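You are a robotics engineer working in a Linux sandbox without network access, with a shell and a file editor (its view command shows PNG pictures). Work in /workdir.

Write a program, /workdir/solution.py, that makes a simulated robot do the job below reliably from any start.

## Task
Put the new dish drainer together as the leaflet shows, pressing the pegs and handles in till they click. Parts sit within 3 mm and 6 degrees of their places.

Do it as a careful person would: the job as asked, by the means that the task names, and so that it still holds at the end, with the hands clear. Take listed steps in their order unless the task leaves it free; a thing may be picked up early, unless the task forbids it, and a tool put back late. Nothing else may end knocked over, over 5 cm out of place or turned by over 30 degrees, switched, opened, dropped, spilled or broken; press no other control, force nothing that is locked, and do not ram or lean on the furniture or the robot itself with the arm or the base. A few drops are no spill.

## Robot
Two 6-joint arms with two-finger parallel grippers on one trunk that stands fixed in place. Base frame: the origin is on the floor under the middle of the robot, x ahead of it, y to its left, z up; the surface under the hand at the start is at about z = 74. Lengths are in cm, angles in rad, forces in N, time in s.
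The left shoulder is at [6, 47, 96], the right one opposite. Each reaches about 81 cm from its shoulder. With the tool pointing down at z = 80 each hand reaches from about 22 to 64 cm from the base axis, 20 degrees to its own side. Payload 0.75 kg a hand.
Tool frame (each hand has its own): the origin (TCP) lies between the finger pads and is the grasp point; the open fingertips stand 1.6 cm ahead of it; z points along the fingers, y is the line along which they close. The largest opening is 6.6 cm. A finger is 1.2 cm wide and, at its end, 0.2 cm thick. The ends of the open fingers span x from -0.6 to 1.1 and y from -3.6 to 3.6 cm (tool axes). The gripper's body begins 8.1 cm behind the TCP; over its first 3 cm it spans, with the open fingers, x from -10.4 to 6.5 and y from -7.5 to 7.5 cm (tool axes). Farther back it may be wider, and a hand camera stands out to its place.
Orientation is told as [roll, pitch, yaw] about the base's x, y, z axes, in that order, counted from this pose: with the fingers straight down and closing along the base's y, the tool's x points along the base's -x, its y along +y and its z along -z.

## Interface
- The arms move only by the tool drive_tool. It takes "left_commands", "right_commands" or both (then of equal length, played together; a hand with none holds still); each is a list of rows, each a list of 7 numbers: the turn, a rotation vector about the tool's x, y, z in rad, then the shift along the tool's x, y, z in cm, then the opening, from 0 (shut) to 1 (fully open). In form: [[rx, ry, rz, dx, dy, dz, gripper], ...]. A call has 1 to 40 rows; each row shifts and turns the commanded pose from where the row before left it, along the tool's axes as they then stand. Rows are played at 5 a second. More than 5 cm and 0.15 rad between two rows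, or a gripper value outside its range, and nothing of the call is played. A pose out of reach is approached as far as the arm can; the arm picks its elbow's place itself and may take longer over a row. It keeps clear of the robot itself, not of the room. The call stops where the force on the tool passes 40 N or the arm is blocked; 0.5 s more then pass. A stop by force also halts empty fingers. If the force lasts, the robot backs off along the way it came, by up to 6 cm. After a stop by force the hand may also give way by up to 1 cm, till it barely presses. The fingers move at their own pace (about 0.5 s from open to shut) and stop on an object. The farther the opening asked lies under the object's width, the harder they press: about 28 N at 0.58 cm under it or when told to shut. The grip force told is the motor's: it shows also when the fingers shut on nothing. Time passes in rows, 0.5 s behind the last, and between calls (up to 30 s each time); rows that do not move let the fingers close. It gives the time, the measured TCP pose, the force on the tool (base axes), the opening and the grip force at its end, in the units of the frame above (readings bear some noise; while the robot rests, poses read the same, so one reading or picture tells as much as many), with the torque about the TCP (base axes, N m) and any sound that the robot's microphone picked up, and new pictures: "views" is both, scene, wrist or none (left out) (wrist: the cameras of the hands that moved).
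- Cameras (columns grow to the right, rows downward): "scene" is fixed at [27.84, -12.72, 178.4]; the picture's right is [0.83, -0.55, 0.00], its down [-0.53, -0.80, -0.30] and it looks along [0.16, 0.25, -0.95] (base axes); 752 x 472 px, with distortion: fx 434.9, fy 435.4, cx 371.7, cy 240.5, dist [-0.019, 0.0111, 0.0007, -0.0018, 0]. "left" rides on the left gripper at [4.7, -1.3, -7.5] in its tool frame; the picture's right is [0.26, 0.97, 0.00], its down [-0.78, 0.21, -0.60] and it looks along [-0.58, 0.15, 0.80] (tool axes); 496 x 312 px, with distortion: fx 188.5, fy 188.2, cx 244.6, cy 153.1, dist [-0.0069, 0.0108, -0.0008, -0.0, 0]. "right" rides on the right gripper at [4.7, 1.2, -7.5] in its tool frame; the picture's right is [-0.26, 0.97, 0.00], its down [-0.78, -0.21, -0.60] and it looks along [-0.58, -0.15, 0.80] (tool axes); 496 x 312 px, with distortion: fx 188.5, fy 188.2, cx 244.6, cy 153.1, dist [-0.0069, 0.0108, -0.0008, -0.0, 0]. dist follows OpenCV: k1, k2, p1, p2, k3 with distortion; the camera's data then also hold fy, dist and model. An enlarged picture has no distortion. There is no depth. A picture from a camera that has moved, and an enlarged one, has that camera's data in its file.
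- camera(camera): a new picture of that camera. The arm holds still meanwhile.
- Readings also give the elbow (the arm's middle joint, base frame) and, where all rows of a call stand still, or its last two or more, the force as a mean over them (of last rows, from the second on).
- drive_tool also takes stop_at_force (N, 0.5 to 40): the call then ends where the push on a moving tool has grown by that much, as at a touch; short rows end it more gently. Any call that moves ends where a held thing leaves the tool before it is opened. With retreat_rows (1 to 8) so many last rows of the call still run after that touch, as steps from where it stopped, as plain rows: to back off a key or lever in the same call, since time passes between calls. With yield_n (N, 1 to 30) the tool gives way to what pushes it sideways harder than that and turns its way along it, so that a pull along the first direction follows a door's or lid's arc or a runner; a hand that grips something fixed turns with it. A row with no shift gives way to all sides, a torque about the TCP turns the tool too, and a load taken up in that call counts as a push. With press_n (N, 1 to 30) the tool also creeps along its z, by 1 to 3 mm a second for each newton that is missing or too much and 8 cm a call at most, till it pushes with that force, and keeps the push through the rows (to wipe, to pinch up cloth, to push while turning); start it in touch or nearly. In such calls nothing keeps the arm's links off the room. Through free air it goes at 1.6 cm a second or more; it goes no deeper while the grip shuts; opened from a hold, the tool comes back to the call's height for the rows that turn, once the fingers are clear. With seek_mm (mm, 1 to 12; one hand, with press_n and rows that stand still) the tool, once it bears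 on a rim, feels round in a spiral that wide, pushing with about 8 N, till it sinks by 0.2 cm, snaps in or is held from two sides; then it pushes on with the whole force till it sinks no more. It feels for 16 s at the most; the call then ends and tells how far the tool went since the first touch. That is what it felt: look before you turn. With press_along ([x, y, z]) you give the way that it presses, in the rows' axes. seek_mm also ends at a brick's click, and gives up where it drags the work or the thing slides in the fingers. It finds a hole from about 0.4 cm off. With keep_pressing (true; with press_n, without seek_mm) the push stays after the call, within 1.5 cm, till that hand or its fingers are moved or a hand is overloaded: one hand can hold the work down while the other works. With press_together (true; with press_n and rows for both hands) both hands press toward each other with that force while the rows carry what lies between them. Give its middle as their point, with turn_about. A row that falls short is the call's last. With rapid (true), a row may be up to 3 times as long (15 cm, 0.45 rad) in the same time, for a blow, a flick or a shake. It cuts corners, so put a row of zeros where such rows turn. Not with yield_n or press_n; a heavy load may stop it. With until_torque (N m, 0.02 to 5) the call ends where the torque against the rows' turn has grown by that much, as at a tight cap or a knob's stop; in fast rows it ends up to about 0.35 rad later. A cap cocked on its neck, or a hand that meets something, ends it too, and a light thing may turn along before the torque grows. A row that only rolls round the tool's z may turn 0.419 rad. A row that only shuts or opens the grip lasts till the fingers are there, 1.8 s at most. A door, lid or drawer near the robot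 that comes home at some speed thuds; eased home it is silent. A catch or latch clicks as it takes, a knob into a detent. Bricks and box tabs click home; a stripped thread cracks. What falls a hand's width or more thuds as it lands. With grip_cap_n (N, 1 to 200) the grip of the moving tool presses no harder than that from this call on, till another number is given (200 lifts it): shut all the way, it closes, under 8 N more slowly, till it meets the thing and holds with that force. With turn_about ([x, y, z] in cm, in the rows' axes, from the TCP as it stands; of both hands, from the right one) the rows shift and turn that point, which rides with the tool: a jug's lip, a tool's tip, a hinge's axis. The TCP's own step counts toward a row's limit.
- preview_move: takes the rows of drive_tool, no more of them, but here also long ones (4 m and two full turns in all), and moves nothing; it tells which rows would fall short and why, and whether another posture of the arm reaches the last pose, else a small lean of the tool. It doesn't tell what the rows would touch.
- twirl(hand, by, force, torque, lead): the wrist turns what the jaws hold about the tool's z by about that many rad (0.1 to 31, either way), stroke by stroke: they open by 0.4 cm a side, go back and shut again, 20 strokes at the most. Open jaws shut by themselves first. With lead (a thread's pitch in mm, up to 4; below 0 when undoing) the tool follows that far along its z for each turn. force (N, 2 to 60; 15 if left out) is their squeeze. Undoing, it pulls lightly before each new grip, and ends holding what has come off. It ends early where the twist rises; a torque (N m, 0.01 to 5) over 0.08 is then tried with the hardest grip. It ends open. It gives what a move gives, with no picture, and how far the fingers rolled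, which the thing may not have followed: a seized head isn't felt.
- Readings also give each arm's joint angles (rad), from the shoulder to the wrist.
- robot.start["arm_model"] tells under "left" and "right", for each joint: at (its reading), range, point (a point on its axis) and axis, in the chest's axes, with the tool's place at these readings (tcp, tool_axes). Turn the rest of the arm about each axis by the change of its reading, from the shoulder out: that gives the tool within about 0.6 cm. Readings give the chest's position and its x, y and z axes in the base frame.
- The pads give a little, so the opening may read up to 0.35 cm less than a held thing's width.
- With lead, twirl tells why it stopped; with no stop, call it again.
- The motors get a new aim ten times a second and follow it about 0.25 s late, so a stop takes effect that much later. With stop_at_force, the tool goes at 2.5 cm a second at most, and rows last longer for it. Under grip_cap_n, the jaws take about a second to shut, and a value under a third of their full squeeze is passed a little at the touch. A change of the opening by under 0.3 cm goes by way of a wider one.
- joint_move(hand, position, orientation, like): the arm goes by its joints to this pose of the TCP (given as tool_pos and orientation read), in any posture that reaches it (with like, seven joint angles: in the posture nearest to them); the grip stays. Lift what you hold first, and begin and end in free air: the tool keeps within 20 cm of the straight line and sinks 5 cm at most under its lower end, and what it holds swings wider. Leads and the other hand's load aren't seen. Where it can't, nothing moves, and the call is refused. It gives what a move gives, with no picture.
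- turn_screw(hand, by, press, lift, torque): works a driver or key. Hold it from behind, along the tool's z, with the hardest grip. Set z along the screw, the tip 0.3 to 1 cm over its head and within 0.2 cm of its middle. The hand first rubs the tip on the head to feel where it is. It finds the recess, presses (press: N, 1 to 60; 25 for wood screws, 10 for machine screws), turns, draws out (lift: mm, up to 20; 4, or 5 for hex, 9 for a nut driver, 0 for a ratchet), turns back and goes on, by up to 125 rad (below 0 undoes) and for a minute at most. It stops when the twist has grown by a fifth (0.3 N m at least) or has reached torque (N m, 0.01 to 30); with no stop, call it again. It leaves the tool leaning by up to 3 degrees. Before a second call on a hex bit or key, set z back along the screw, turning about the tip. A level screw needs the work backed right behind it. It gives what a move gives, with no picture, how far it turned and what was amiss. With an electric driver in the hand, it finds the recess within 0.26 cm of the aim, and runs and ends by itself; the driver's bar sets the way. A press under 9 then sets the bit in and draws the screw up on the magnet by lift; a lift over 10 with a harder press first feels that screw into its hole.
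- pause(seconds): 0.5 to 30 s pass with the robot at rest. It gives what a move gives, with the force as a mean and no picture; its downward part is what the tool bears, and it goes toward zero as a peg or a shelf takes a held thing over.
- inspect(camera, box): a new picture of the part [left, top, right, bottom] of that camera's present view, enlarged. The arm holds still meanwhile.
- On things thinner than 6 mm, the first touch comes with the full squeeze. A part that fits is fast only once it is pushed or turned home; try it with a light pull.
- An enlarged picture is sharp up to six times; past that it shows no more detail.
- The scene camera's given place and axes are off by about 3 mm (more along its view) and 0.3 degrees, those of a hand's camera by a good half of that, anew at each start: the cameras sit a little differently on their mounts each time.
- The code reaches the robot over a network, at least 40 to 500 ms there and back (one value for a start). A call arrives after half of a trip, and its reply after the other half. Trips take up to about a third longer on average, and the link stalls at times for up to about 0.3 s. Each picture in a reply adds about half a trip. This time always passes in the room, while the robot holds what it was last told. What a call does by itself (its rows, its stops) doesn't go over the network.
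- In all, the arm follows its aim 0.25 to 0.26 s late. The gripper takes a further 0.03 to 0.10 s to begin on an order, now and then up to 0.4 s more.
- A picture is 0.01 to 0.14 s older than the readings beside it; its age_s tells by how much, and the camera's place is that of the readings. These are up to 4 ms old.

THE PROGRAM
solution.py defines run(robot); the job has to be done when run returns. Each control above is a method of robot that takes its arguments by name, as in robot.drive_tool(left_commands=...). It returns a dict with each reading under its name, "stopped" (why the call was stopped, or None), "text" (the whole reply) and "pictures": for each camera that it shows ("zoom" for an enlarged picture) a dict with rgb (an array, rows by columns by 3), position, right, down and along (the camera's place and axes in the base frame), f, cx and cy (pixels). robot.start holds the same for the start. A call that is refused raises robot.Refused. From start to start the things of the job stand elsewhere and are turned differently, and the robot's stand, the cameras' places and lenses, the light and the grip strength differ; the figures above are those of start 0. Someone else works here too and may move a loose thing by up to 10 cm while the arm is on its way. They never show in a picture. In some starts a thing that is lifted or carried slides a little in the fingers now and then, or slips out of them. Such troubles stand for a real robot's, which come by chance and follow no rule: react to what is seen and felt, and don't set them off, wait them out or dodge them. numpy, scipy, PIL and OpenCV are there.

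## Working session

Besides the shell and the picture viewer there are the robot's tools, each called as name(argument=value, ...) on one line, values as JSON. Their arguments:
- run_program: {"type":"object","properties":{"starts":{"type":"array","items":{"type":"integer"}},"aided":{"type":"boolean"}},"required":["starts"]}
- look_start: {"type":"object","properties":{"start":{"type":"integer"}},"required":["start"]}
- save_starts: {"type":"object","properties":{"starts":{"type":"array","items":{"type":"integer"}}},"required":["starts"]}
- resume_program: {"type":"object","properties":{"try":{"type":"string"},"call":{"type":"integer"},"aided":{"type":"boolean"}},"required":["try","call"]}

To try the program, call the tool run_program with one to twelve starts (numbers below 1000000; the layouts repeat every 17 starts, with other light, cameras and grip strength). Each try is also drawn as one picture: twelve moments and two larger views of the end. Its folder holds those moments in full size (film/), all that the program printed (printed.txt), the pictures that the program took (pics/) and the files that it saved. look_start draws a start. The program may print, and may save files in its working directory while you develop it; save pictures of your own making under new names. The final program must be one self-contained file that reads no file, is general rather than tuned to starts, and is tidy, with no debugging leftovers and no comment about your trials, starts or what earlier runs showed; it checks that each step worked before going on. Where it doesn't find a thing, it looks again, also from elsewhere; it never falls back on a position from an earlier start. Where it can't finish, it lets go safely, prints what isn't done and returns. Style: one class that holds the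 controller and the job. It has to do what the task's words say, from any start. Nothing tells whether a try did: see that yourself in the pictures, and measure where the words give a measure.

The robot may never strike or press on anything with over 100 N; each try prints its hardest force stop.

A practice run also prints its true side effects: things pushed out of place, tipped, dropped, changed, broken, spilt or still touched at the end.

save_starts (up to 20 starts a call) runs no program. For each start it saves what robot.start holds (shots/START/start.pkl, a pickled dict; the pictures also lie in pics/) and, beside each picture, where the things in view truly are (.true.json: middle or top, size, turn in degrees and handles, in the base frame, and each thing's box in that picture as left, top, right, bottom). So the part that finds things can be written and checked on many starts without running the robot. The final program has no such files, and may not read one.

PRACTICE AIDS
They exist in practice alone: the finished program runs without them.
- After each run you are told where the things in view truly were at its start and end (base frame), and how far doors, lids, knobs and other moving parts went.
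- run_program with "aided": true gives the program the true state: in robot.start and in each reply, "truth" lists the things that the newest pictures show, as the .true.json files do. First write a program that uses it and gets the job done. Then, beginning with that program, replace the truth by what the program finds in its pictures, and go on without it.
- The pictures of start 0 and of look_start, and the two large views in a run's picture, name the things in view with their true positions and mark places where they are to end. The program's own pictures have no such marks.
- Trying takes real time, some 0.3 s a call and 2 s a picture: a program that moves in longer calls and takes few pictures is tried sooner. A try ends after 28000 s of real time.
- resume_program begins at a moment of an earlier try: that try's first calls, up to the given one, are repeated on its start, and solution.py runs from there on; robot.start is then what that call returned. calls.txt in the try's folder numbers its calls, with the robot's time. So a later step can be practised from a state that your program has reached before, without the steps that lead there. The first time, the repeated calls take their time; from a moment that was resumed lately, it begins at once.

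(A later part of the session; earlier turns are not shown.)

```bash
cd /workdir; grep -E "TROUBLE|CHECK|END|mount|RESULT" runs/028_start*/log.txt | cut -c1-220 | sed 's/runs\/028_//;s/log.txt://'; python dev/st2.py 'runs/028*'
```

```text
start37/0/1 mount left 0.90 [-0.11 -0.11  0.31] 
start37/0/2 mount right 0.89 [ 0.11  0.01 -0.17] 
start37/178/62 RESULT tall 0 
start37/183/65 CHECK tall 0.90 [0.01 -0.05 0.00 | -0.4 0.4 -0.2] 0.90 TRUE d [ 0.08 -0.  ] z 0.1 yaw 0 tilt 0 base [42.0, 2.6] -11.0 #12
start37/227/86 RESULT tall 0 
start37/232/89 CHECK tall 0.85 [-0.05 -0.09 0.00 | -0.6 0.2 -0.1] 0.86 TRUE d [0.01 0.04] z 0.1 yaw 0 tilt 0 base [42.0, 2.6] -11.0 #19
start37/281/112 RESULT tall 0 
start37/286/115 CHECK tall 0.89 [-0.02 -0.06 -0.01 | -0.5 0.3 -0.3] 0.90 TRUE d [0.07 0.  ] z 0.1 yaw 0 tilt 0 base [42.0, 2.6] -11.0 #26
start37/327/134 RESULT low 0 
start37/332/137 CHECK low 0.90 [-0.00 -0.08 -0.01 | -0.8 -0.2 -0.2] 0.91 TRUE d [-0.1   0.03] z 0.1 yaw 1 tilt 0 base [42.0, 2.6] -11.0 #33
start37/380/160 RESULT low 0 
start37/385/163 CHECK low 0.89 [-0.06 -0.12 -0.00 | -1.3 -1.2 -0.0] 0.92 TRUE d [0.04 0.01] z 0.1 yaw 1 tilt 0 base [42.0, 2.6] -11.0 #40
start37/431/185 RESULT low 0 
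start37/436/188 CHECK low 0.90 [-0.02 -0.03 -0.00 | -0.6 0.1 -0.0] 0.94 TRUE d [0.07 0.07] z 0.1 yaw 0 tilt 0 base [42.0, 2.6] -11.0 #47
start37/558/230 RESULT cup 0 
start37/563/233 CHECK cup 0.79 [-0.03 0.03 -0.06 | 0.1 0.3 -0.0] 0.85 TRUE d [-0.05 -0.04] z 0.0 yaw 1 tilt 0 base [40.6, -6.0] -56.0 #57
start37/604/254 RESULT cup 0 
start37/609/257 CHECK cup 0.75 [0.00 0.05 -0.04 | 0.4 0.3 -0.4] 0.75 TRUE d [0.1  0.11] z 0.0 yaw 1 tilt 0 base [40.5, -6.1] -56.0 #64
start37/692/300 RESULT handle 2 
start37/696/303 CHECK handle 0.83 [-0.04 -0.02 0.01 | -0.3 -0.5 0.0] 0.83 TRUE d [-0.12  0.03] z 0.0 yaw 0 tilt 0 base [40.6, -6.1] -55.0 #78
start37/749/328 RESULT handle 0 
start37/753/331 CHECK handle 0.83 [-0.01 -0.02 0.00 | -0.4 0.3 -0.0] 0.84 TRUE d [0.18 0.05] z 0.0 yaw 0 tilt 0 base [40.6, -6.1] -55.0 #86
start37/808/356 RESULT peg 0 
start37/812/359 CHECK peg 0.67 [-0.02 -0.03 -0.00 | -0.5 0.2 0.0] 0.69 TRUE d [-0.07  0.04] z 0.1 yaw -1 tilt 1 base [40.6, -6.1] -55.0 #92
start37/859/381 RESULT peg 0 
start37/863/384 CHECK peg 0.75 [-0.01 -0.01 -0.01 | -0.2 -0.2 0.0] 0.75 TRUE d [-0.09  0.02] z 0.1 yaw -1 tilt 2 base [40.5, -6.1] -55.0 #98
start37/907/405 RESULT peg 0 
start37/912/408 CHECK peg 0.78 [-0.02 -0.01 -0.00 | 0.0 0.7 0.0] 0.78 TRUE d [-0.02 -0.07] z 0.2 yaw -1 tilt 1 base [40.5, -6.2] -55.0 #104
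start37/957/430 RESULT peg 0 
start37/962/433 CHECK peg 0.73 [-0.01 -0.02 -0.00 | -1.0 0.1 0.0] 0.72 TRUE d [-0.06  0.05] z 0.1 yaw -1 tilt 1 base [40.4, -6.2] -55.0 #110
start37/970/434 END 14 VERDICT ok 
start50/0/1 mount left 0.81 [-0.06 -0.07 -0.02] 
start50/0/2 mount right 0.94 [ 0.05 -0.16  0.03] 
start50/114/43 RESULT tall 0 
start50/118/46 CHECK tall 0.88 [-0.06 -0.12 0.01 | -0.7 -0.3 0.1] 0.87 TRUE d [ 0.02 -0.1 ] z 0.1 yaw 0 tilt 0 base [35.5, 9.1] -87.0 #10
start50/160/69 RESULT tall 0 
start50/165/72 CHECK tall 0.79 [-0.01 -0.11 0.00 | -0.7 -1.0 0.0] 0.85 TRUE d [-0.03 -0.11] z 0.1 yaw 0 tilt 0 base [35.5, 9.1] -87.0 #17
start50/204/92 RESULT tall 0 
start50/208/95 CHECK tall 0.90 [-0.04 -0.10 0.01 | -0.7 -0.2 0.1] 0.90 TRUE d [ 0.11 -0.12] z 0.1 yaw 0 tilt 0 base [35.5, 9.1] -87.0 #24
start50/279/132 RESULT low 1 
start50/284/135 CHECK low 0.88 [0.02 -0.01 -0.00 | -0.8 0.4 0.8] 0.90 TRUE d [0.07 0.08] z 0.1 yaw 0 tilt 0 base [35.5, 9.0] -87.0 #32
start50/328/157 RESULT low 0 
start50/333/160 CHECK low 0.92 [-0.01 -0.07 0.00 | -1.0 0.5 0.5] 0.92 TRUE d [0.12 0.07] z 0.1 yaw 0 tilt 0 base [35.5, 9.0] -87.0 #39
start50/378/181 RESULT low 0 
start50/383/184 CHECK low 0.88 [-0.04 -0.07 0.00 | -0.9 -0.3 0.1] 0.89 TRUE d [-0.06  0.03] z 0.1 yaw 0 tilt 0 base [35.5, 9.0] -87.0 #46
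start50/433/205 RESULT cup 0 
start50/438/208 CHECK cup 0.71 [0.02 0.02 -0.10 | 0.1 0.2 0.1] 0.75 TRUE d [ 0.01 -0.01] z 0.0 yaw 0 tilt 0 base [35.5, 8.9] -87.0 #53
start50/481/230 RESULT cup 0 
start50/486/233 CHECK cup 0.80 [0.00 0.06 -0.08 | 0.4 0.1 0.2] 0.81 TRUE d [0.01 0.08] z 0.0 yaw -0 tilt 0 base [35.4, 8.8] -87.0 #60
start50/537/258 RESULT handle 0 
start50/542/261 CHECK handle 0.81 [-0.02 -0.01 0.01 | -0.1 0.2 -0.1] 0.83 TRUE d [ 0.   -0.02] z 0.0 yaw 0 tilt 0 base [35.5, 8.9] -87.0 #68
start50/677/315 RESULT handle 1 
start50/681/318 CHECK handle 0.82 [-0.01 -0.01 0.00 | -0.2 0.3 0.1] 0.80 TRUE d [-0.07  0.01] z 0.0 yaw 0 tilt 0 base [42.4, 2.2] -26.0 #82
start50/722/337 RESULT peg 0 
start50/726/340 CHECK peg 0.71 [-0.02 0.01 0.01 | 0.1 0.2 0.0] 0.71 TRUE d [ 0.04 -0.02] z 0.1 yaw 1 tilt 0 base [42.4, 2.2] -26.0 #88
start50/769/361 RESULT peg 0 
start50/774/364 CHECK peg 0.70 [-0.02 0.02 -0.00 | 0.3 -0.3 0.0] 0.69 TRUE d [-0.01 -0.05] z 0.1 yaw 0 tilt 1 base [42.4, 2.2] -26.0 #94
start50/819/386 RESULT peg 0 
start50/823/389 CHECK peg 0.78 [-0.02 -0.02 0.00 | -0.5 0.2 0.0] 0.79 TRUE d [ 0.01 -0.01] z 0.1 yaw 0 tilt 0 base [42.4, 2.2] -26.0 #100
start50/872/410 RESULT peg 0 
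start50/876/413 CHECK peg 0.86 [0.02 -0.00 -0.01 | -0.3 -0.7 0.0] 0.85 TRUE d [-0.06  0.07] z 0.1 yaw 1 tilt 1 base [42.4, 2.2] -26.0 #106
start50/885/414 END 14 VERDICT ok 
tall 6 over rms [0.13 0.05] z 1.7 0.12 down rms [0.04 0.1 ] max [0.07 0.22]
   points [1, 2, 1, 1, 1, 1]
   attempts [] maxtilt [2, 1, 0, 0, 1, 1]
   end tilt [0, 0, 0, 0, 0, 0]
low 6 over rms [0.08 0.06] z 1.74 0.14 down rms [0.05 0.08] max [0.09 0.18]
   points [1, 1, 1, 8, 1, 1]
   attempts [2] maxtilt [1, 1, 2, 7, 1, 1]
   end tilt [0, 0, 0, 0, 0, 0]
cup 4 over rms [0.04 0.07] z 1.68 0.15 down rms [0.14 0.1 ] max [0.2  0.13]
   points [1, 1, 1, 1]
   attempts [] maxtilt [1, 1, 1, 1]
   end tilt [0, 0, 0, 0]
handle 4 over rms [0.05 0.08] z 1.75 0.11 down rms [0.25 0.08] max [0.45 0.12]
   points [3, 1, 1, 2]
   attempts [3, 2] maxtilt [2, 4, 1, 4]
   end tilt [0, 0, 0, 0]
   F [9, 9, 9, 9]
peg 8 over rms [0.05 0.05] z 1.71 0.09 down rms [0.08 0.07] max [0.18 0.12]
   points [1, 1, 1, 1, 1, 1, 1, 1]
   attempts [] maxtilt [1, 2, 1, 1, 2, 3, 1, 2]
   end tilt [1, 2, 1, 1, 0, 1, 0, 1]
   F [12, 9, 12, 12, 9, 9, 12, 9]
```

run_program(starts=[38,40,41,42,46,48,51,52,53,56,43,44], aided=true)

```text
start 38: the program ran to its end; ended at 1075 s after 536 calls; force stops 0; side effects: none; picture: runs/029_start38/film.png
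truly, at the start (base frame, cm): drainer base middle [56.6, 14.3, 75.2], turned -93.0 degrees; tall plate hoop middle [61.8, 52.1, 79.1], turned -90.0 degrees; tall plate hoop middle [47.8, 45.1, 79.1], turned -90.0 degrees; tall plate hoop middle [61.7, 38.1, 79.1], turned -90.0 degrees; low plate hoop middle [47.8, 52.1, 77.7], turned -90.0 degrees; low plate hoop middle [61.8, 45.1, 77.7], turned -90.0 degrees; low plate hoop middle [47.7, 38.1, 77.7], turned -90.0 degrees; cutlery cup middle [54.8, -34.0, 78.7], turned -57.0 degrees; cutlery cup middle [38.7, 13.3, 78.7], turned -132.0 degrees; tumbler peg middle [45.0, -9.0, 79.1], turned 90.0 degrees; tumbler peg middle [45.0, -14.0, 79.1], turned 90.0 degrees; tumbler peg middle [45.0, -19.0, 79.1], turned 90.0 degrees; tumbler peg middle [45.0, -24.0, 79.1], turned 90.0 degrees; drainer handle middle [61.5, -18.5, 77.6], turned -90.0 degrees; drainer handle middle [61.5, -24.5, 77.6], turned -90.0 degrees; peg packing tray middle [55.5, -16.5, 74.8], turned -90.0 degrees
truly, at the end (base frame, cm): drainer base middle [49.5, 7.2, 75.2], turned -17.0 degrees; tall plate hoop middle [42.2, 13.9, 79.2], turned -18.0 degrees; tall plate hoop middle [39.5, 14.7, 79.2], turned -17.0 degrees; tall plate hoop middle [45.0, 13.0, 79.2], turned -17.0 degrees; low plate hoop middle [50.5, 11.3, 77.8], turned -17.0 degrees; low plate hoop middle [47.7, 12.2, 77.8], turned -17.0 degrees; low plate hoop middle [53.3, 10.4, 77.8], turned -17.0 degrees; cutlery cup middle [58.5, 4.5, 79.2], turned 163.0 degrees; cutlery cup middle [60.6, 11.2, 79.2], turned -17.0 degrees; tumbler peg middle [37.0, 3.5, 79.2], turned 161.0 degrees; tumbler peg middle [43.8, 1.4, 79.2], turned 133.0 degrees; tumbler peg middle [50.8,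 -0.7, 79.2], turned 43.0 degrees; tumbler peg middle [57.7, -2.8, 79.2], turned 42.0 degrees; drainer handle middle [35.0, 11.8, 77.7], turned -17.0 degrees; drainer handle middle [64.0, 2.6, 77.7], turned -17.0 degrees
the base is not where it was
The drainer is put together.

start 40: the program ran to its end; ended at 899 s after 419 calls; force stops 0; side effects: none; picture: runs/029_start40/film.png
truly, at the start (base frame, cm): drainer base middle [52.3, 10.8, 75.2], turned -94.0 degrees; tall plate hoop middle [53.9, 49.3, 79.1], turned -93.0 degrees; tall plate hoop middle [39.6, 43.1, 79.1], turned -93.0 degrees; tall plate hoop middle [53.1, 35.3, 79.1], turned -93.0 degrees; low plate hoop middle [40.0, 50.1, 77.7], turned -93.0 degrees; low plate hoop middle [53.5, 42.3, 77.7], turned -93.0 degrees; low plate hoop middle [39.2, 36.1, 77.7], turned -93.0 degrees; cutlery cup middle [64.6, -20.6, 78.7], turned -37.0 degrees; cutlery cup middle [29.6, -3.1, 78.7], turned 63.0 degrees; tumbler peg middle [35.0, -14.0, 79.1], turned 90.0 degrees; tumbler peg middle [35.0, -19.0, 79.1], turned 90.0 degrees; tumbler peg middle [35.0, -24.0, 79.1], turned 90.0 degrees; tumbler peg middle [35.0, -29.0, 79.1], turned 90.0 degrees; drainer handle middle [51.5, -23.5, 77.6], turned -90.0 degrees; drainer handle middle [51.5, -29.5, 77.6], turned -90.0 degrees; hoop packing tray middle [46.6, 42.7, 74.8], turned -93.0 degrees
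truly, at the end (base frame, cm): drainer base middle [40.3, 3.4, 75.2], turned -7.0 degrees; tall plate hoop middle [34.8, 8.2, 79.2], turned -7.0 degrees; tall plate hoop middle [29.0, 8.9, 79.2], turned -7.0 degrees; tall plate hoop middle [31.9, 8.6, 79.2], turned -7.0 degrees; low plate hoop middle [40.6, 7.5, 77.8], turned -7.0 degrees; low plate hoop middle [43.5, 7.2, 77.8], turned 173.0 degrees; low plate hoop middle [37.7, 7.9, 77.8], turned 173.0 degrees; cutlery cup middle [50.5, 9.4, 79.2], turned 83.0 degrees; cutlery cup middle [49.7, 2.4, 79.2], turned 83.0 degrees; tumbler peg middle [50.1, -5.1, 79.2], turned 143.0 degrees; tumbler peg middle [43.0, -4.2, 79.2], turned 143.0 degrees; tumbler peg middle [35.9, -3.3, 79.2], turned 22.0 degrees; tumbler peg middle [28.7, -2.4, 79.2], turned 83.0 degrees; drainer handle middle [55.4, 1.6, 77.7], turned -7.0 degrees; drainer handle middle [25.2, 5.2, 77.7], turned -7.0 degrees
The drainer is put together.

start 41: the program ran to its end; ended at 1314 s after 582 calls; force stops 0; side effects: none; picture: runs/029_start41/film.png
truly, at the start (base frame, cm): drainer base middle [54.2, 14.2, 75.2], turned -89.0 degrees; tall plate hoop middle [59.2, 51.9, 79.1], turned -94.0 degrees; tall plate hoop middle [44.7, 46.0, 79.1], turned -94.0 degrees; tall plate hoop middle [58.2, 38.0, 79.1], turned -94.0 degrees; low plate hoop middle [45.3, 53.0, 77.7], turned -94.0 degrees; low plate hoop middle [58.7, 44.9, 77.7], turned -94.0 degrees; low plate hoop middle [44.2, 39.0, 77.7], turned -94.0 degrees; cutlery cup middle [38.3, -33.6, 78.7], turned 113.0 degrees; cutlery cup middle [35.0, 6.0, 78.7], turned 37.0 degrees; tumbler peg middle [40.0, -9.0, 79.1], turned 90.0 degrees; tumbler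 peg middle [40.0, -14.0, 79.1], turned 90.0 degrees; tumbler peg middle [40.0, -19.0, 79.1], turned 90.0 degrees; tumbler peg middle [40.0, -24.0, 79.1], turned 90.0 degrees; drainer handle middle [56.5, -18.5, 77.6], turned -90.0 degrees; drainer handle middle [56.5, -24.5, 77.6], turned -90.0 degrees; hoop packing tray middle [51.7, 45.5, 74.8], turned -94.0 degrees
truly, at the end (base frame, cm): drainer base middle [44.8, 7.0, 75.2], turned -4.0 degrees; tall plate hoop middle [39.1, 11.6, 79.2], turned -4.0 degrees; tall plate hoop middle [33.3, 12.0, 79.2], turned -4.0 degrees; tall plate hoop middle [36.2, 11.8, 79.2], turned -4.0 degrees; low plate hoop middle [44.9, 11.2, 77.8], turned -4.0 degrees; low plate hoop middle [47.8, 11.0, 77.8], turned -4.0 degrees; low plate hoop middle [41.9, 11.4, 77.8], turned -4.0 degrees; cutlery cup middle [54.7, 13.5, 79.2], turned -4.0 degrees; cutlery cup middle [53.4, 6.6, 79.7], turned 86.0 degrees; tumbler peg middle [40.0, -11.7, 79.1], turned 94.0 degrees; tumbler peg middle [40.3, -16.7, 79.1], turned 95.0 degrees; tumbler peg middle [40.6, -21.7, 79.1], turned 98.0 degrees; tumbler peg middle [41.0, -26.6, 79.1], turned 99.0 degrees; drainer handle middle [59.9, 5.9, 77.7], turned -4.0 degrees; drainer handle middle [57.5, -29.9, 75.7], turned -86.0 degrees
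the base is not where it was
the base is not where it was
the fingers missed the handle
the fingers missed the handle
the fingers missed the handle
the fingers missed the handle
the fingers missed the handle
the fingers missed the handle
Not done: a handle is not in its socket; a peg is not in its socket; a peg is not in its socket; a peg is not in its socket; a peg is not in its socket

start 42: the program ran to its end; ended at 1257 s after 487 calls; force stops 0; side effects: none; picture: runs/029_start42/film.png
truly, at the start (base frame, cm): drainer base middle [48.6, 10.2, 75.2], turned 157.0 degrees; tall plate hoop middle [57.7, 48.3, 79.1], turned -88.0 degrees; tall plate hoop middle [43.9, 40.9, 79.1], turned -88.0 degrees; tall plate hoop middle [58.1, 34.3, 79.1], turned -88.0 degrees; low plate hoop middle [43.7, 47.9, 77.7], turned -88.0 degrees; low plate hoop middle [57.9, 41.3, 77.7], turned -88.0 degrees; low plate hoop middle [44.1, 33.9, 77.7], turned -88.0 degrees; cutlery cup middle [47.0, -24.5, 79.1], turned 180.0 degrees; cutlery cup middle [53.1, -39.2, 78.7], turned -65.0 degrees; tumbler peg middle [40.0, -14.0, 79.1], turned 90.0 degrees; tumbler peg middle [40.0, -19.0, 79.1], turned 90.0 degrees; tumbler peg middle [40.0, -24.0, 79.1], turned 90.0 degrees; tumbler peg middle [40.0, -29.0, 79.1], turned 90.0 degrees; drainer handle middle [56.5, -23.5, 77.6], turned -90.0 degrees; drainer handle middle [56.5, -29.5, 77.6], turned -90.0 degrees; hoop packing tray middle [50.9, 41.1, 74.8], turned -88.0 degrees
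truly, at the end (base frame, cm): drainer base middle [45.9, 4.3, 75.2], turned -17.0 degrees; tall plate hoop middle [38.6, 10.9, 79.2], turned -17.0 degrees; tall plate hoop middle [35.8, 11.8, 79.2], turned -17.0 degrees; tall plate hoop middle [41.4, 10.1, 79.2], turned -17.0 degrees; low plate hoop middle [46.9, 8.4, 77.8], turned 163.0 degrees; low plate hoop middle [44.2, 9.3, 77.8], turned -17.0 degrees; low plate hoop middle [49.7, 7.5, 77.8], turned -17.0 degrees; cutlery cup middle [55.0, 1.8, 79.2], turned -107.0 degrees; cutlery cup middle [57.0, 8.5, 79.2], turned 73.0 degrees; tumbler peg middle [33.5, 0.5, 79.2], turned 74.0 degrees; tumbler peg middle [33.9, -29.7, 74.8], turned 55.0 degrees; tumbler peg middle [47.4, -3.6, 79.2], turned 133.0 degrees; tumbler peg middle [54.1, -5.8, 79.2], turned 109.0 degrees; drainer handle middle [31.3, 8.7, 77.7], turned -17.0 degrees; drainer handle middle [60.5, 0.0, 77.7], turned -17.0 degrees
the right arm was stopped: stopped in row 10 (right hand): the held thing left the tool; the commanded pose is now the measured one
the peg has slipped out of the fingers
the peg is not where it should stand
the peg is not where it should stand
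the fingers missed the peg
the peg is not where it should stand
the fingers missed the peg
the peg is not where it should stand
the peg is not where it should stand
the fingers missed the peg
the peg is not where it should stand
Not done: a peg is not in its socket

start 46: the program ran to its end; ended at 1009 s after 405 calls; force stops 0; side effects: none; picture: runs/029_start46/film.png
truly, at the start (base frame, cm): drainer base middle [44.5, 1.2, 75.2], turned 1.0 degrees; tall plate hoop middle [53.8, 41.6, 79.1], turned -93.0 degrees; tall plate hoop middle [39.4, 35.5, 79.1], turned -93.0 degrees; tall plate hoop middle [52.9, 27.6, 79.1], turned -93.0 degrees; low plate hoop middle [39.8, 42.4, 77.7], turned -93.0 degrees; low plate hoop middle [53.3, 34.6, 77.7], turned -93.0 degrees; low plate hoop middle [39.0, 28.5, 77.7], turned -93.0 degrees; cutlery cup middle [43.9, -21.4, 79.1], turned 42.0 degrees; cutlery cup middle [33.0, -44.8, 78.7], turned 95.0 degrees; tumbler peg middle [37.1, -19.2, 79.1], turned 93.0 degrees; tumbler peg middle [37.4, -24.2, 79.1], turned 93.0 degrees; tumbler peg middle [37.6, -29.2, 79.1], turned 93.0 degrees; tumbler peg middle [37.8, -34.2, 79.1], turned 93.0 degrees; drainer handle middle [54.1, -28.0, 77.6], turned -87.0 degrees; drainer handle middle [54.3, -34.0, 77.6], turned -87.0 degrees; peg packing tray middle [48.0, -26.3, 74.8], turned -87.0 degrees
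truly, at the end (base frame, cm): drainer base middle [40.8, 3.3, 75.2], turned -36.0 degrees; tall plate hoop middle [38.4, 10.3, 79.2], turned -36.0 degrees; tall plate hoop middle [33.7, 13.6, 79.2], turned -36.0 degrees; tall plate hoop middle [36.0, 12.0, 79.2], turned 144.0 degrees; low plate hoop middle [43.1, 6.9, 77.8], turned 144.0 degrees; low plate hoop middle [40.7, 8.6, 77.8], turned 144.0 degrees; low plate hoop middle [45.4, 5.2, 77.8], turned -36.0 degrees; cutlery cup middle [52.7, 3.7, 79.2], turned -36.0 degrees; cutlery cup middle [48.7, -2.0, 79.2], turned 55.0 degrees; tumbler peg middle [45.3, -8.9, 79.2], turned 143.0 degrees; tumbler peg middle [39.5, -4.6, 79.2], turned 115.0 degrees; tumbler peg middle [33.8, -0.4, 79.2], turned -65.0 degrees; tumbler peg middle [27.8, 3.8, 79.2], turned 145.0 degrees; drainer handle middle [28.4, 12.2, 77.7], turned -36.0 degrees; drainer handle middle [53.2, -5.5, 77.7], turned -35.0 degrees
The drainer is put together.

start 48: the program ran to its end; ended at 882 s after 439 calls; force stops 0; side effects: none; picture: runs/029_start48/film.png
truly, at the start (base frame, cm): drainer base middle [47.7, 7.7, 75.2], turned -173.0 degrees; tall plate hoop middle [58.6, 41.6, 79.1], turned -93.0 degrees; tall plate hoop middle [44.3, 35.5, 79.1], turned -93.0 degrees; tall plate hoop middle [57.8, 27.7, 79.1], turned -93.0 degrees; low plate hoop middle [44.7, 42.4, 77.7], turned -93.0 degrees; low plate hoop middle [58.2, 34.7, 77.7], turned -93.0 degrees; low plate hoop middle [43.8, 28.5, 77.7], turned -93.0 degrees; cutlery cup middle [50.4, -25.6, 79.1], turned 10.0 degrees; cutlery cup middle [42.3, -10.6, 78.7], turned -14.0 degrees; tumbler peg middle [39.7, -21.5, 79.1], turned 92.0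 degrees; tumbler peg middle [39.9, -26.5, 79.1], turned 92.0 degrees; tumbler peg middle [40.1, -31.5, 79.1], turned 92.0 degrees; tumbler peg middle [40.3, -36.5, 79.1], turned 92.0 degrees; drainer handle middle [56.5, -30.4, 77.6], turned -88.0 degrees; drainer handle middle [56.8, -36.4, 77.6], turned -88.0 degrees; peg packing tray middle [50.5, -28.6, 74.8], turned -88.0 degrees
truly, at the end (base frame, cm): drainer base middle [45.9, 1.4, 75.2], turned -27.0 degrees; tall plate hoop middle [39.9, 9.2, 79.2], turned -27.0 degrees; tall plate hoop middle [37.4, 10.6, 79.2], turned -27.0 degrees; tall plate hoop middle [42.5, 7.9, 79.2], turned -28.0 degrees; low plate hoop middle [47.7, 5.2, 77.8], turned -27.0 degrees; low plate hoop middle [45.0, 6.6, 77.8], turned -28.0 degrees; low plate hoop middle [50.3, 3.9, 77.8], turned -27.0 degrees; cutlery cup middle [54.4, -2.8, 79.2], turned -117.0 degrees; cutlery cup middle [57.6, 3.4, 79.2], turned 63.0 degrees; tumbler peg middle [33.0, 0.0, 79.2], turned -88.0 degrees; tumbler peg middle [39.3, -3.4, 79.2], turned 123.0 degrees; tumbler peg middle [45.7, -6.7, 79.2], turned 122.0 degrees; tumbler peg middle [52.1, -10.0, 79.2], turned 123.0 degrees; drainer handle middle [59.4, -5.6, 77.7], turned -28.0 degrees; drainer handle middle [32.4, 8.4, 77.7], turned -28.0 degrees
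The drainer is put together.

start 51: the program ran to its end; ended at 1275 s after 598 calls; force stops 0; side effects: none; picture: runs/029_start51/film.png
truly, at the start (base frame, cm): drainer base middle [57.1, 14.8, 75.2], turned 93.0 degrees; tall plate hoop middle [60.8, 52.8, 79.1], turned -89.0 degrees; tall plate hoop middle [46.9, 45.7, 79.1], turned -89.0 degrees; tall plate hoop middle [60.9, 38.8, 79.1], turned -89.0 degrees; low plate hoop middle [46.8, 52.7, 77.7], turned -89.0 degrees; low plate hoop middle [60.9, 45.8, 77.7], turned -89.0 degrees; low plate hoop middle [46.9, 38.7, 77.7], turned -89.0 degrees; cutlery cup middle [34.6, 0.5, 78.7], turned -128.0 degrees; cutlery cup middle [33.0, 15.2, 78.7], turned -95.0 degrees; tumbler peg middle [39.9, -11.8, 79.1], turned 94.0 degrees; tumbler peg middle [40.2, -16.8, 79.1], turned 94.0 degrees; tumbler peg middle [40.5, -21.8, 79.1], turned 94.0 degrees; tumbler peg middle [40.9, -26.8, 79.1], turned 94.0 degrees; drainer handle middle [57.0, -20.2, 77.6], turned -86.0 degrees; drainer handle middle [57.3, -26.2, 77.6], turned -86.0 degrees; hoop packing tray middle [53.9, 45.7, 74.8], turned -89.0 degrees
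truly, at the end (base frame, cm): drainer base middle [45.3, 8.5, 75.2], turned -8.0 degrees; tall plate hoop middle [37.1, 13.8, 79.2], turned 172.0 degrees; tall plate hoop middle [34.2, 14.2, 79.2], turned 172.0 degrees; tall plate hoop middle [40.0, 13.5, 79.2], turned 172.0 degrees; low plate hoop middle [45.7, 12.7, 77.8], turned 172.0 degrees; low plate hoop middle [42.9, 13.0, 77.8], turned 172.0 degrees; low plate hoop middle [48.6, 12.3, 77.8], turned 172.0 degrees; cutlery cup middle [55.7, 14.3, 79.2], turned -8.0 degrees; cutlery cup middle [54.7, 7.3, 79.2], turned 172.0 degrees; tumbler peg middle [40.7, 1.7, 79.2], turned 150.0 degrees; tumbler peg middle [33.5, 2.7, 79.2], turned 144.0 degrees; tumbler peg middle [47.9, 0.8, 79.2], turned -99.0 degrees; tumbler peg middle [55.1, -0.2, 79.2], turned -129.0 degrees; drainer handle middle [30.3, 10.5, 77.7], turned -8.0 degrees; drainer handle middle [60.4, 6.4, 77.7], turned -8.0 degrees
the low does not go in
the low does not go in
The drainer is put together.

start 52: the program ran to its end; ended at 505 s after 190 calls; force stops 0; side effects: none; picture: runs/029_start52/film.png
truly, at the start (base frame, cm): drainer base middle [53.2, 4.8, 75.2], turned 178.0 degrees; tall plate hoop middle [64.2, 38.8, 79.1], turned -86.0 degrees; tall plate hoop middle [50.7, 30.9, 79.1], turned -86.0 degrees; tall plate hoop middle [65.2, 24.9, 79.1], turned -86.0 degrees; low plate hoop middle [50.2, 37.8, 77.7], turned -86.0 degrees; low plate hoop middle [64.7, 31.9, 77.7], turned -86.0 degrees; low plate hoop middle [51.2, 23.9, 77.7], turned -86.0 degrees; cutlery cup middle [38.5, -26.5, 78.7], turned -86.0 degrees; cutlery cup middle [37.4, -36.1, 78.7], turned 14.0 degrees; tumbler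 peg middle [47.2, -23.6, 79.1], turned 91.0 degrees; tumbler peg middle [47.3, -28.6, 79.1], turned 91.0 degrees; tumbler peg middle [47.4, -33.6, 79.1], turned 91.0 degrees; tumbler peg middle [47.4, -38.6, 79.1], turned 91.0 degrees; drainer handle middle [63.8, -32.9, 77.6], turned -89.0 degrees; drainer handle middle [63.9, -38.9, 77.6], turned -89.0 degrees
truly, at the end (base frame, cm): drainer base middle [43.7, 0.4, 75.2], turned -110.0 degrees; tall plate hoop middle [50.7, 7.4, 79.2], turned -110.0 degrees; tall plate hoop middle [49.7, 4.6, 79.2], turned -110.0 degrees; tall plate hoop middle [41.7, 22.9, 80.1], turned 165.0 degrees; low plate hoop middle [50.2, 38.4, 77.7], turned -87.0 degrees; low plate hoop middle [64.6, 32.1, 77.7], turned -87.0 degrees; low plate hoop middle [50.9, 24.4, 77.7], turned -87.0 degrees; cutlery cup middle [38.5, -26.5, 78.7], turned -86.0 degrees; cutlery cup middle [37.4, -36.1, 78.7], turned 14.0 degrees; tumbler peg middle [50.2, -23.9, 79.1], turned 87.0 degrees; tumbler peg middle [49.9, -28.9, 79.1], turned 86.0 degrees; tumbler peg middle [49.6, -33.9, 79.1], turned 86.0 degrees; tumbler peg middle [49.3, -38.9, 79.1], turned 86.0 degrees; drainer handle middle [66.1, -34.4, 77.6], turned -93.0 degrees; drainer handle middle [65.8, -40.5, 77.6], turned -94.0 degrees
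the tall does not go in
the left arm was stopped: stopped in row 27 (left hand): the held thing left the tool; the commanded pose is now the measured one
the tall has slipped out of the fingers
the tall is not where it should stand
the tall is not where it should stand
the tall is not where it should stand
Not done: a low hoop is not in its socket; a low hoop is not in its socket; a tall hoop is not in its socket; a low hoop is not in its socket; a handle is not in its socket; a handle is not in its socket; a peg is not in its socket; a peg is not in its socket; a peg is not in its socket; a peg is not in its socket; a cup is not in its socket; a cup is not in its socket

start 53: the program ran to its end; ended at 986 s after 407 calls; force stops 0; side effects: none; picture: runs/029_start53/film.png
truly, at the start (base frame, cm): drainer base middle [52.5, 14.1, 75.2], turned -88.0 degrees; tall plate hoop middle [60.0, 55.0, 79.1], turned -88.0 degrees; tall plate hoop middle [46.3, 47.5, 79.1], turned -88.0 degrees; tall plate hoop middle [60.6, 41.0, 79.1], turned -88.0 degrees; low plate hoop middle [46.1, 54.5, 77.7], turned -88.0 degrees; low plate hoop middle [60.3, 48.0, 77.7], turned -88.0 degrees; low plate hoop middle [46.6, 40.5, 77.7], turned -88.0 degrees; cutlery cup middle [58.1, -12.7, 79.1], turned -60.0 degrees; cutlery cup middle [34.1, 2.3, 78.7], turned -104.0 degrees; tumbler peg middle [40.5, -9.8, 79.1], turned 91.0 degrees; tumbler peg middle [40.5, -14.8, 79.1], turned 91.0 degrees; tumbler peg middle [40.6, -19.8, 79.1], turned 91.0 degrees; tumbler peg middle [40.7, -24.8, 79.1], turned 91.0 degrees; drainer handle middle [57.1, -19.0, 77.6], turned -89.0 degrees; drainer handle middle [57.2, -25.0, 77.6], turned -89.0 degrees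; peg packing tray middle [51.1, -17.1, 74.8], turned -89.0 degrees
truly, at the end (base frame, cm): drainer base middle [43.9, 7.8, 75.2], turned -5.0 degrees; tall plate hoop middle [38.3, 12.6, 79.2], turned -5.0 degrees; tall plate hoop middle [32.5, 13.1, 79.2], turned -5.0 degrees; tall plate hoop middle [35.4, 12.8, 79.2], turned -5.0 degrees; low plate hoop middle [44.1, 12.0, 77.8], turned -5.0 degrees; low plate hoop middle [41.2, 12.3, 77.8], turned 175.0 degrees; low plate hoop middle [47.0, 11.7, 77.8], turned -6.0 degrees; cutlery cup middle [53.3, 7.1, 79.2], turned 85.0 degrees; cutlery cup middle [54.0, 14.1, 79.2], turned 85.0 degrees; tumbler peg middle [32.5, 1.6, 79.2], turned 145.0 degrees; tumbler peg middle [39.6, 0.9, 79.2], turned 143.0 degrees; tumbler peg middle [46.8, 0.3, 79.2], turned 146.0 degrees; tumbler peg middle [54.0, -0.4, 79.2], turned 53.0 degrees; drainer handle middle [28.8, 9.2, 77.7], turned -6.0 degrees; drainer handle middle [59.0, 6.4, 77.7], turned -5.0 degrees
the base is not where it was
The drainer is put together.

start 56: the program ran to its end; ended at 1174 s after 533 calls; force stops 0; side effects: none; picture: runs/029_start56/film.png
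truly, at the start (base frame, cm): drainer base middle [51.8, 0.1, 75.2], turned 85.0 degrees; tall plate hoop middle [64.1, 40.1, 79.1], turned -88.0 degrees; tall plate hoop middle [50.3, 32.7, 79.1], turned -88.0 degrees; tall plate hoop middle [64.5, 26.1, 79.1], turned -88.0 degrees; low plate hoop middle [50.1, 39.6, 77.7], turned -88.0 degrees; low plate hoop middle [64.3, 33.1, 77.7], turned -88.0 degrees; low plate hoop middle [50.5, 25.7, 77.7], turned -88.0 degrees; cutlery cup middle [52.4, -29.6, 79.1], turned 19.0 degrees; cutlery cup middle [37.7, -37.4, 78.7], turned -14.0 degrees; tumbler peg middle [46.1, -25.7, 79.1], turned 93.0 degrees; tumbler peg middle [46.4, -30.7, 79.1], turned 93.0 degrees; tumbler peg middle [46.6, -35.7, 79.1], turned 93.0 degrees; tumbler peg middle [46.9, -40.7, 79.1], turned 93.0 degrees; drainer handle middle [63.1, -34.4, 77.6], turned -87.0 degrees; drainer handle middle [63.4, -40.4, 77.6], turned -87.0 degrees; peg packing tray middle [57.0, -32.7, 74.8], turned -87.0 degrees
truly, at the end (base frame, cm): drainer base middle [50.7, -3.6, 75.2], turned -27.0 degrees; tall plate hoop middle [44.6, 4.1, 79.2], turned 154.0 degrees; tall plate hoop middle [42.0, 5.4, 79.2], turned 153.0 degrees; tall plate hoop middle [47.2, 2.8, 79.2], turned 153.0 degrees; low plate hoop middle [52.4, 0.2, 77.8], turned 154.0 degrees; low plate hoop middle [49.8, 1.5, 77.8], turned 154.0 degrees; low plate hoop middle [55.0, -1.1, 77.8], turned 154.0 degrees; cutlery cup middle [62.4, -1.4, 79.2], turned 63.0 degrees; cutlery cup middle [59.2, -7.7, 79.2], turned 64.0 degrees; tumbler peg middle [57.0, -14.9, 79.2], turned 153.0 degrees; tumbler peg middle [50.7, -11.7, 79.2], turned 153.0 degrees; tumbler peg middle [44.2, -8.5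, 79.2], turned 125.0 degrees; tumbler peg middle [37.8, -5.2, 79.2], turned 57.0 degrees; drainer handle middle [37.1, 3.2, 77.7], turned -27.0 degrees; drainer handle middle [64.3, -10.4, 77.7], turned -26.0 degrees
the tall does not go in
The drainer is put together.

start 43: the program ran to its end; ended at 707 s after 342 calls; force stops 0; side effects: drainer handle is still touched; picture: runs/029_start43/film.png
truly, at the start (base frame, cm): drainer base middle [48.3, 4.6, 75.2], turned -86.0 degrees; tall plate hoop middle [55.1, 44.0, 79.1], turned -95.0 degrees; tall plate hoop middle [40.6, 38.1, 79.1], turned -95.0 degrees; tall plate hoop middle [54.0, 30.0, 79.1], turned -95.0 degrees; low plate hoop middle [41.2, 45.1, 77.7], turned -95.0 degrees; low plate hoop middle [54.6, 37.0, 77.7], turned -95.0 degrees; low plate hoop middle [40.0, 31.2, 77.7], turned -95.0 degrees; cutlery cup middle [29.9, -5.2, 78.7], turned 101.0 degrees; cutlery cup middle [39.7, -44.3, 78.7], turned 19.0 degrees; tumbler peg middle [35.0, -19.0, 79.1], turned 90.0 degrees; tumbler peg middle [35.0, -24.0, 79.1], turned 90.0 degrees; tumbler peg middle [35.0, -29.0, 79.1], turned 90.0 degrees; tumbler peg middle [35.0, -34.0, 79.1], turned 90.0 degrees; drainer handle middle [51.5, -28.5, 77.6], turned -90.0 degrees; drainer handle middle [51.5, -34.5, 77.6], turned -90.0 degrees; peg packing tray middle [45.5, -26.5, 74.8], turned -90.0 degrees
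truly, at the end (base frame, cm): drainer base middle [37.8, 4.2, 75.2], turned -34.0 degrees; tall plate hoop middle [32.8, 12.7, 79.2], turned -34.0 degrees; tall plate hoop middle [30.3, 14.3, 79.2], turned -34.0 degrees; tall plate hoop middle [35.1, 11.0, 79.2], turned -34.0 degrees; low plate hoop middle [39.9, 7.8, 77.8], turned -34.0 degrees; low plate hoop middle [37.5, 9.4, 77.8], turned -34.0 degrees; low plate hoop middle [42.3, 6.1, 77.8], turned -34.0 degrees; cutlery cup middle [45.4, -1.5, 79.6], turned 56.0 degrees; cutlery cup middle [49.6, 4.8, 79.2], turned 57.0 degrees; tumbler peg middle [35.0, -19.5, 79.1], turned 90.0 degrees; tumbler peg middle [35.0, -24.5, 79.1], turned 90.0 degrees; tumbler peg middle [35.0, -29.5, 79.1], turned 90.0 degrees; tumbler peg middle [35.0, -34.5, 79.1], turned 90.0 degrees; drainer handle middle [25.2, 12.7, 77.7], turned -34.0 degrees; drainer handle middle [49.3, -38.3, 90.0], turned -125.0 degrees; peg packing tray middle [45.5, -27.0, 74.8], turned -90.0 degrees
the base is not where it was
the base is not where it was
the right arm fell short
the right arm fell short
the right arm fell short
the right arm fell short
the right arm fell short
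the right arm fell short
Not done: a handle is not in its socket; a peg is not in its socket; a peg is not in its socket; a peg is not in its socket; a peg is not in its socket

start 44: the program ran to its end; ended at 1077 s after 529 calls; force stops 0; side effects: none; picture: runs/029_start44/film.png
truly, at the start (base frame, cm): drainer base middle [55.5, -0.3, 75.2], turned -88.0 degrees; tall plate hoop middle [60.1, 38.9, 79.1], turned -88.0 degrees; tall plate hoop middle [46.4, 31.3, 79.1], turned -88.0 degrees; tall plate hoop middle [60.7, 24.9, 79.1], turned -88.0 degrees; low plate hoop middle [46.1, 38.3, 77.7], turned -88.0 degrees; low plate hoop middle [60.4, 31.9, 77.7], turned -88.0 degrees; low plate hoop middle [46.7, 24.3, 77.7], turned -88.0 degrees; cutlery cup middle [46.9, -36.4, 79.1], turned -11.0 degrees; cutlery cup middle [34.9, -5.4, 78.7], turned 138.0 degrees; tumbler peg middle [41.3, -24.4, 79.1], turned 90.0 degrees; tumbler peg middle [41.4, -29.4, 79.1], turned 90.0 degrees; tumbler peg middle [41.4, -34.4, 79.1], turned 90.0 degrees; tumbler peg middle [41.4, -39.4, 79.1], turned 90.0 degrees; drainer handle middle [57.9, -33.8, 77.6], turned -90.0 degrees; drainer handle middle [57.9, -39.8, 77.6], turned -90.0 degrees; hoop packing tray middle [53.4, 31.6, 74.8], turned -88.0 degrees
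truly, at the end (base frame, cm): drainer base middle [36.8, -1.0, 75.2], turned -88.0 degrees; tall plate hoop middle [40.6, 8.0, 79.2], turned -88.0 degrees; tall plate hoop middle [40.6, 10.9, 79.2], turned -88.0 degrees; tall plate hoop middle [40.7, 5.1, 79.2], turned -88.0 degrees; low plate hoop middle [40.8, 2.2, 77.8], turned -88.0 degrees; low plate hoop middle [41.1, -3.5, 77.8], turned -88.0 degrees; low plate hoop middle [40.9, -0.7, 77.8], turned -88.0 degrees; cutlery cup middle [37.3, -10.4, 79.2], turned 2.0 degrees; cutlery cup middle [44.3, -10.3, 79.2], turned -178.0 degrees; tumbler peg middle [36.4, -26.6, 75.8], turned 100.0 degrees; tumbler peg middle [34.6, -28.7, 75.5], turned -116.0 degrees; tumbler peg middle [36.0, -35.4, 75.7], turned -45.0 degrees; tumbler peg middle [36.2, -41.0, 75.7], turned 84.0 degrees; drainer handle middle [57.2, -37.2, 75.9], turned -89.0 degrees; drainer handle middle [56.2, -47.1, 75.3], turned 84.0 degrees
the base is not where it was
the handle does not go in
the peg_tray is not where it was
the peg_tray is not where it was
the peg_tray is not where it was
the peg_tray is not where it was
Not done: a handle is not in its socket; a handle is not in its socket; a peg is not in its socket; a peg is not in its socket; a peg is not in its socket; a peg is not in its socket
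```

```bash
cd /workdir; cat dev/lg.sh; for s in 41 42 52 43 44; do echo == $s; grep -nE "TROUBLE|END" runs/029_start$s/log.txt | cut -c1-160 | head -8; done; grep -hE "CHECK" runs/029_start4[13]/log.txt | cut -c1-200 | grep cup
```

```text
# lg.sh run from to [pattern to drop]
awk -F'[/ ]' -v a=$2 -v b=$3 '{if ($1 ~ /^[0-9]+$/) t=$1; if (t>=a && t<=b) print}' /workdir/runs/$1/log.txt | grep -v -e "${4:-settle}" | sed 's/ base \[.*\] [-0-9.]*//; s/  */ /g' | cut -c1-${W:-170}
== 41
342:708/346 TROUBLE the base is not where it was 
378:793/373 TROUBLE the base is not where it was 
550:1145/521 TROUBLE the fingers missed the handle 
565:1181/534 TROUBLE the fingers missed the handle 
578:1210/545 TROUBLE the fingers missed the handle 
591:1241/556 TROUBLE the fingers missed the handle 
604:1272/567 TROUBLE the fingers missed the handle 
618:1305/579 TROUBLE the fingers missed the handle 
== 42
381:914/381 TROUBLE the right arm was stopped: stopped in row 10 (right hand): the held thing left the tool; the commanded pose is now the measured one 
386:923/384 TROUBLE the peg has slipped out of the fingers 
396:947/389 TROUBLE the peg is not where it should stand 
406:974/396 TROUBLE the peg is not where it should stand 
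419:1011/407 TROUBLE the fingers missed the peg 
454:1090/438 TROUBLE the peg is not where it should stand 
469:1130/451 TROUBLE the fingers missed the peg 
479:1156/458 TROUBLE the peg is not where it should stand 
== 52
150:356/152 TROUBLE the tall does not go in 
158:382/158 TROUBLE the left arm was stopped: stopped in row 27 (left hand): the held thing left the tool; the commanded pose is now the measured one 
165:389/162 TROUBLE the tall has slipped out of the fingers 
177:427/169 TROUBLE the tall is not where it should stand 
189:462/178 TROUBLE the tall is not where it should stand 
201:496/187 TROUBLE the tall is not where it should stand 
202:504/189 END 2 VERDICT [('tall', np.float64(2.83), 0.15, 0), ('low', np.float64(22.63), 0.05, 0), ('low', np.float64(25.45), 0.05, 0), ('low', np.float64(28.
== 43
289:595/297 TROUBLE the base is not where it was 
304:628/309 TROUBLE the base is not where it was 
329:672/329 TROUBLE the right arm fell short 
339:701/337 TROUBLE the right arm fell short 
341:704/338 TROUBLE the right arm fell short 
343:705/339 TROUBLE the right arm fell short 
345:706/340 TROUBLE the right arm fell short 
347:707/341 TROUBLE the right arm fell short 
== 44
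291:591/295 TROUBLE the base is not where it was 
440:815/414 TROUBLE the handle does not go in 
481:882/447 TROUBLE the peg_tray is not where it was 
529:967/487 TROUBLE the peg_tray is not where it was 
538:988/494 TROUBLE the peg_tray is not where it was 
559:1025/510 TROUBLE the peg_tray is not where it was 
563:1077/528 END 8 VERDICT [('handle', np.float64(55.49), -1.75, 72), ('handle', np.float64(28.92), -1.75, 72), ('peg', np.float64(36.85), -3.3, 104), ('peg', n
575/276 CHECK cup 0.68 [0.01 -0.01 -0.02 | 0.1 -0.0 0.3] 0.72 TRUE d [0.08 0.1 ] z 0.0 yaw -1 tilt 0 base [38.4, 14.5] -97.0 #60
621/299 CHECK cup 0.74 [-0.01 -0.04 -0.05 | -0.4 0.1 -0.4] 0.74 TRUE d [-0.05 -0.05] z 0.0 yaw 0 tilt 0 base [38.4, 14.5] -97.0 #67
454/221 CHECK cup 0.72 [-0.02 -0.04 -0.05 | -0.3 0.4 0.1] 0.72 TRUE d [0.04 0.01] z 0.0 yaw 1 tilt 0 base [39.5, 3.7] -33.0 #54
499/245 CHECK cup 0.71 [-0.08 0.07 -0.06 | 0.1 0.5 -0.2] 0.73 TRUE d [0.02 0.02] z 0.0 yaw 0 tilt 0 base [39.5, 3.6] -33.0 #61
```

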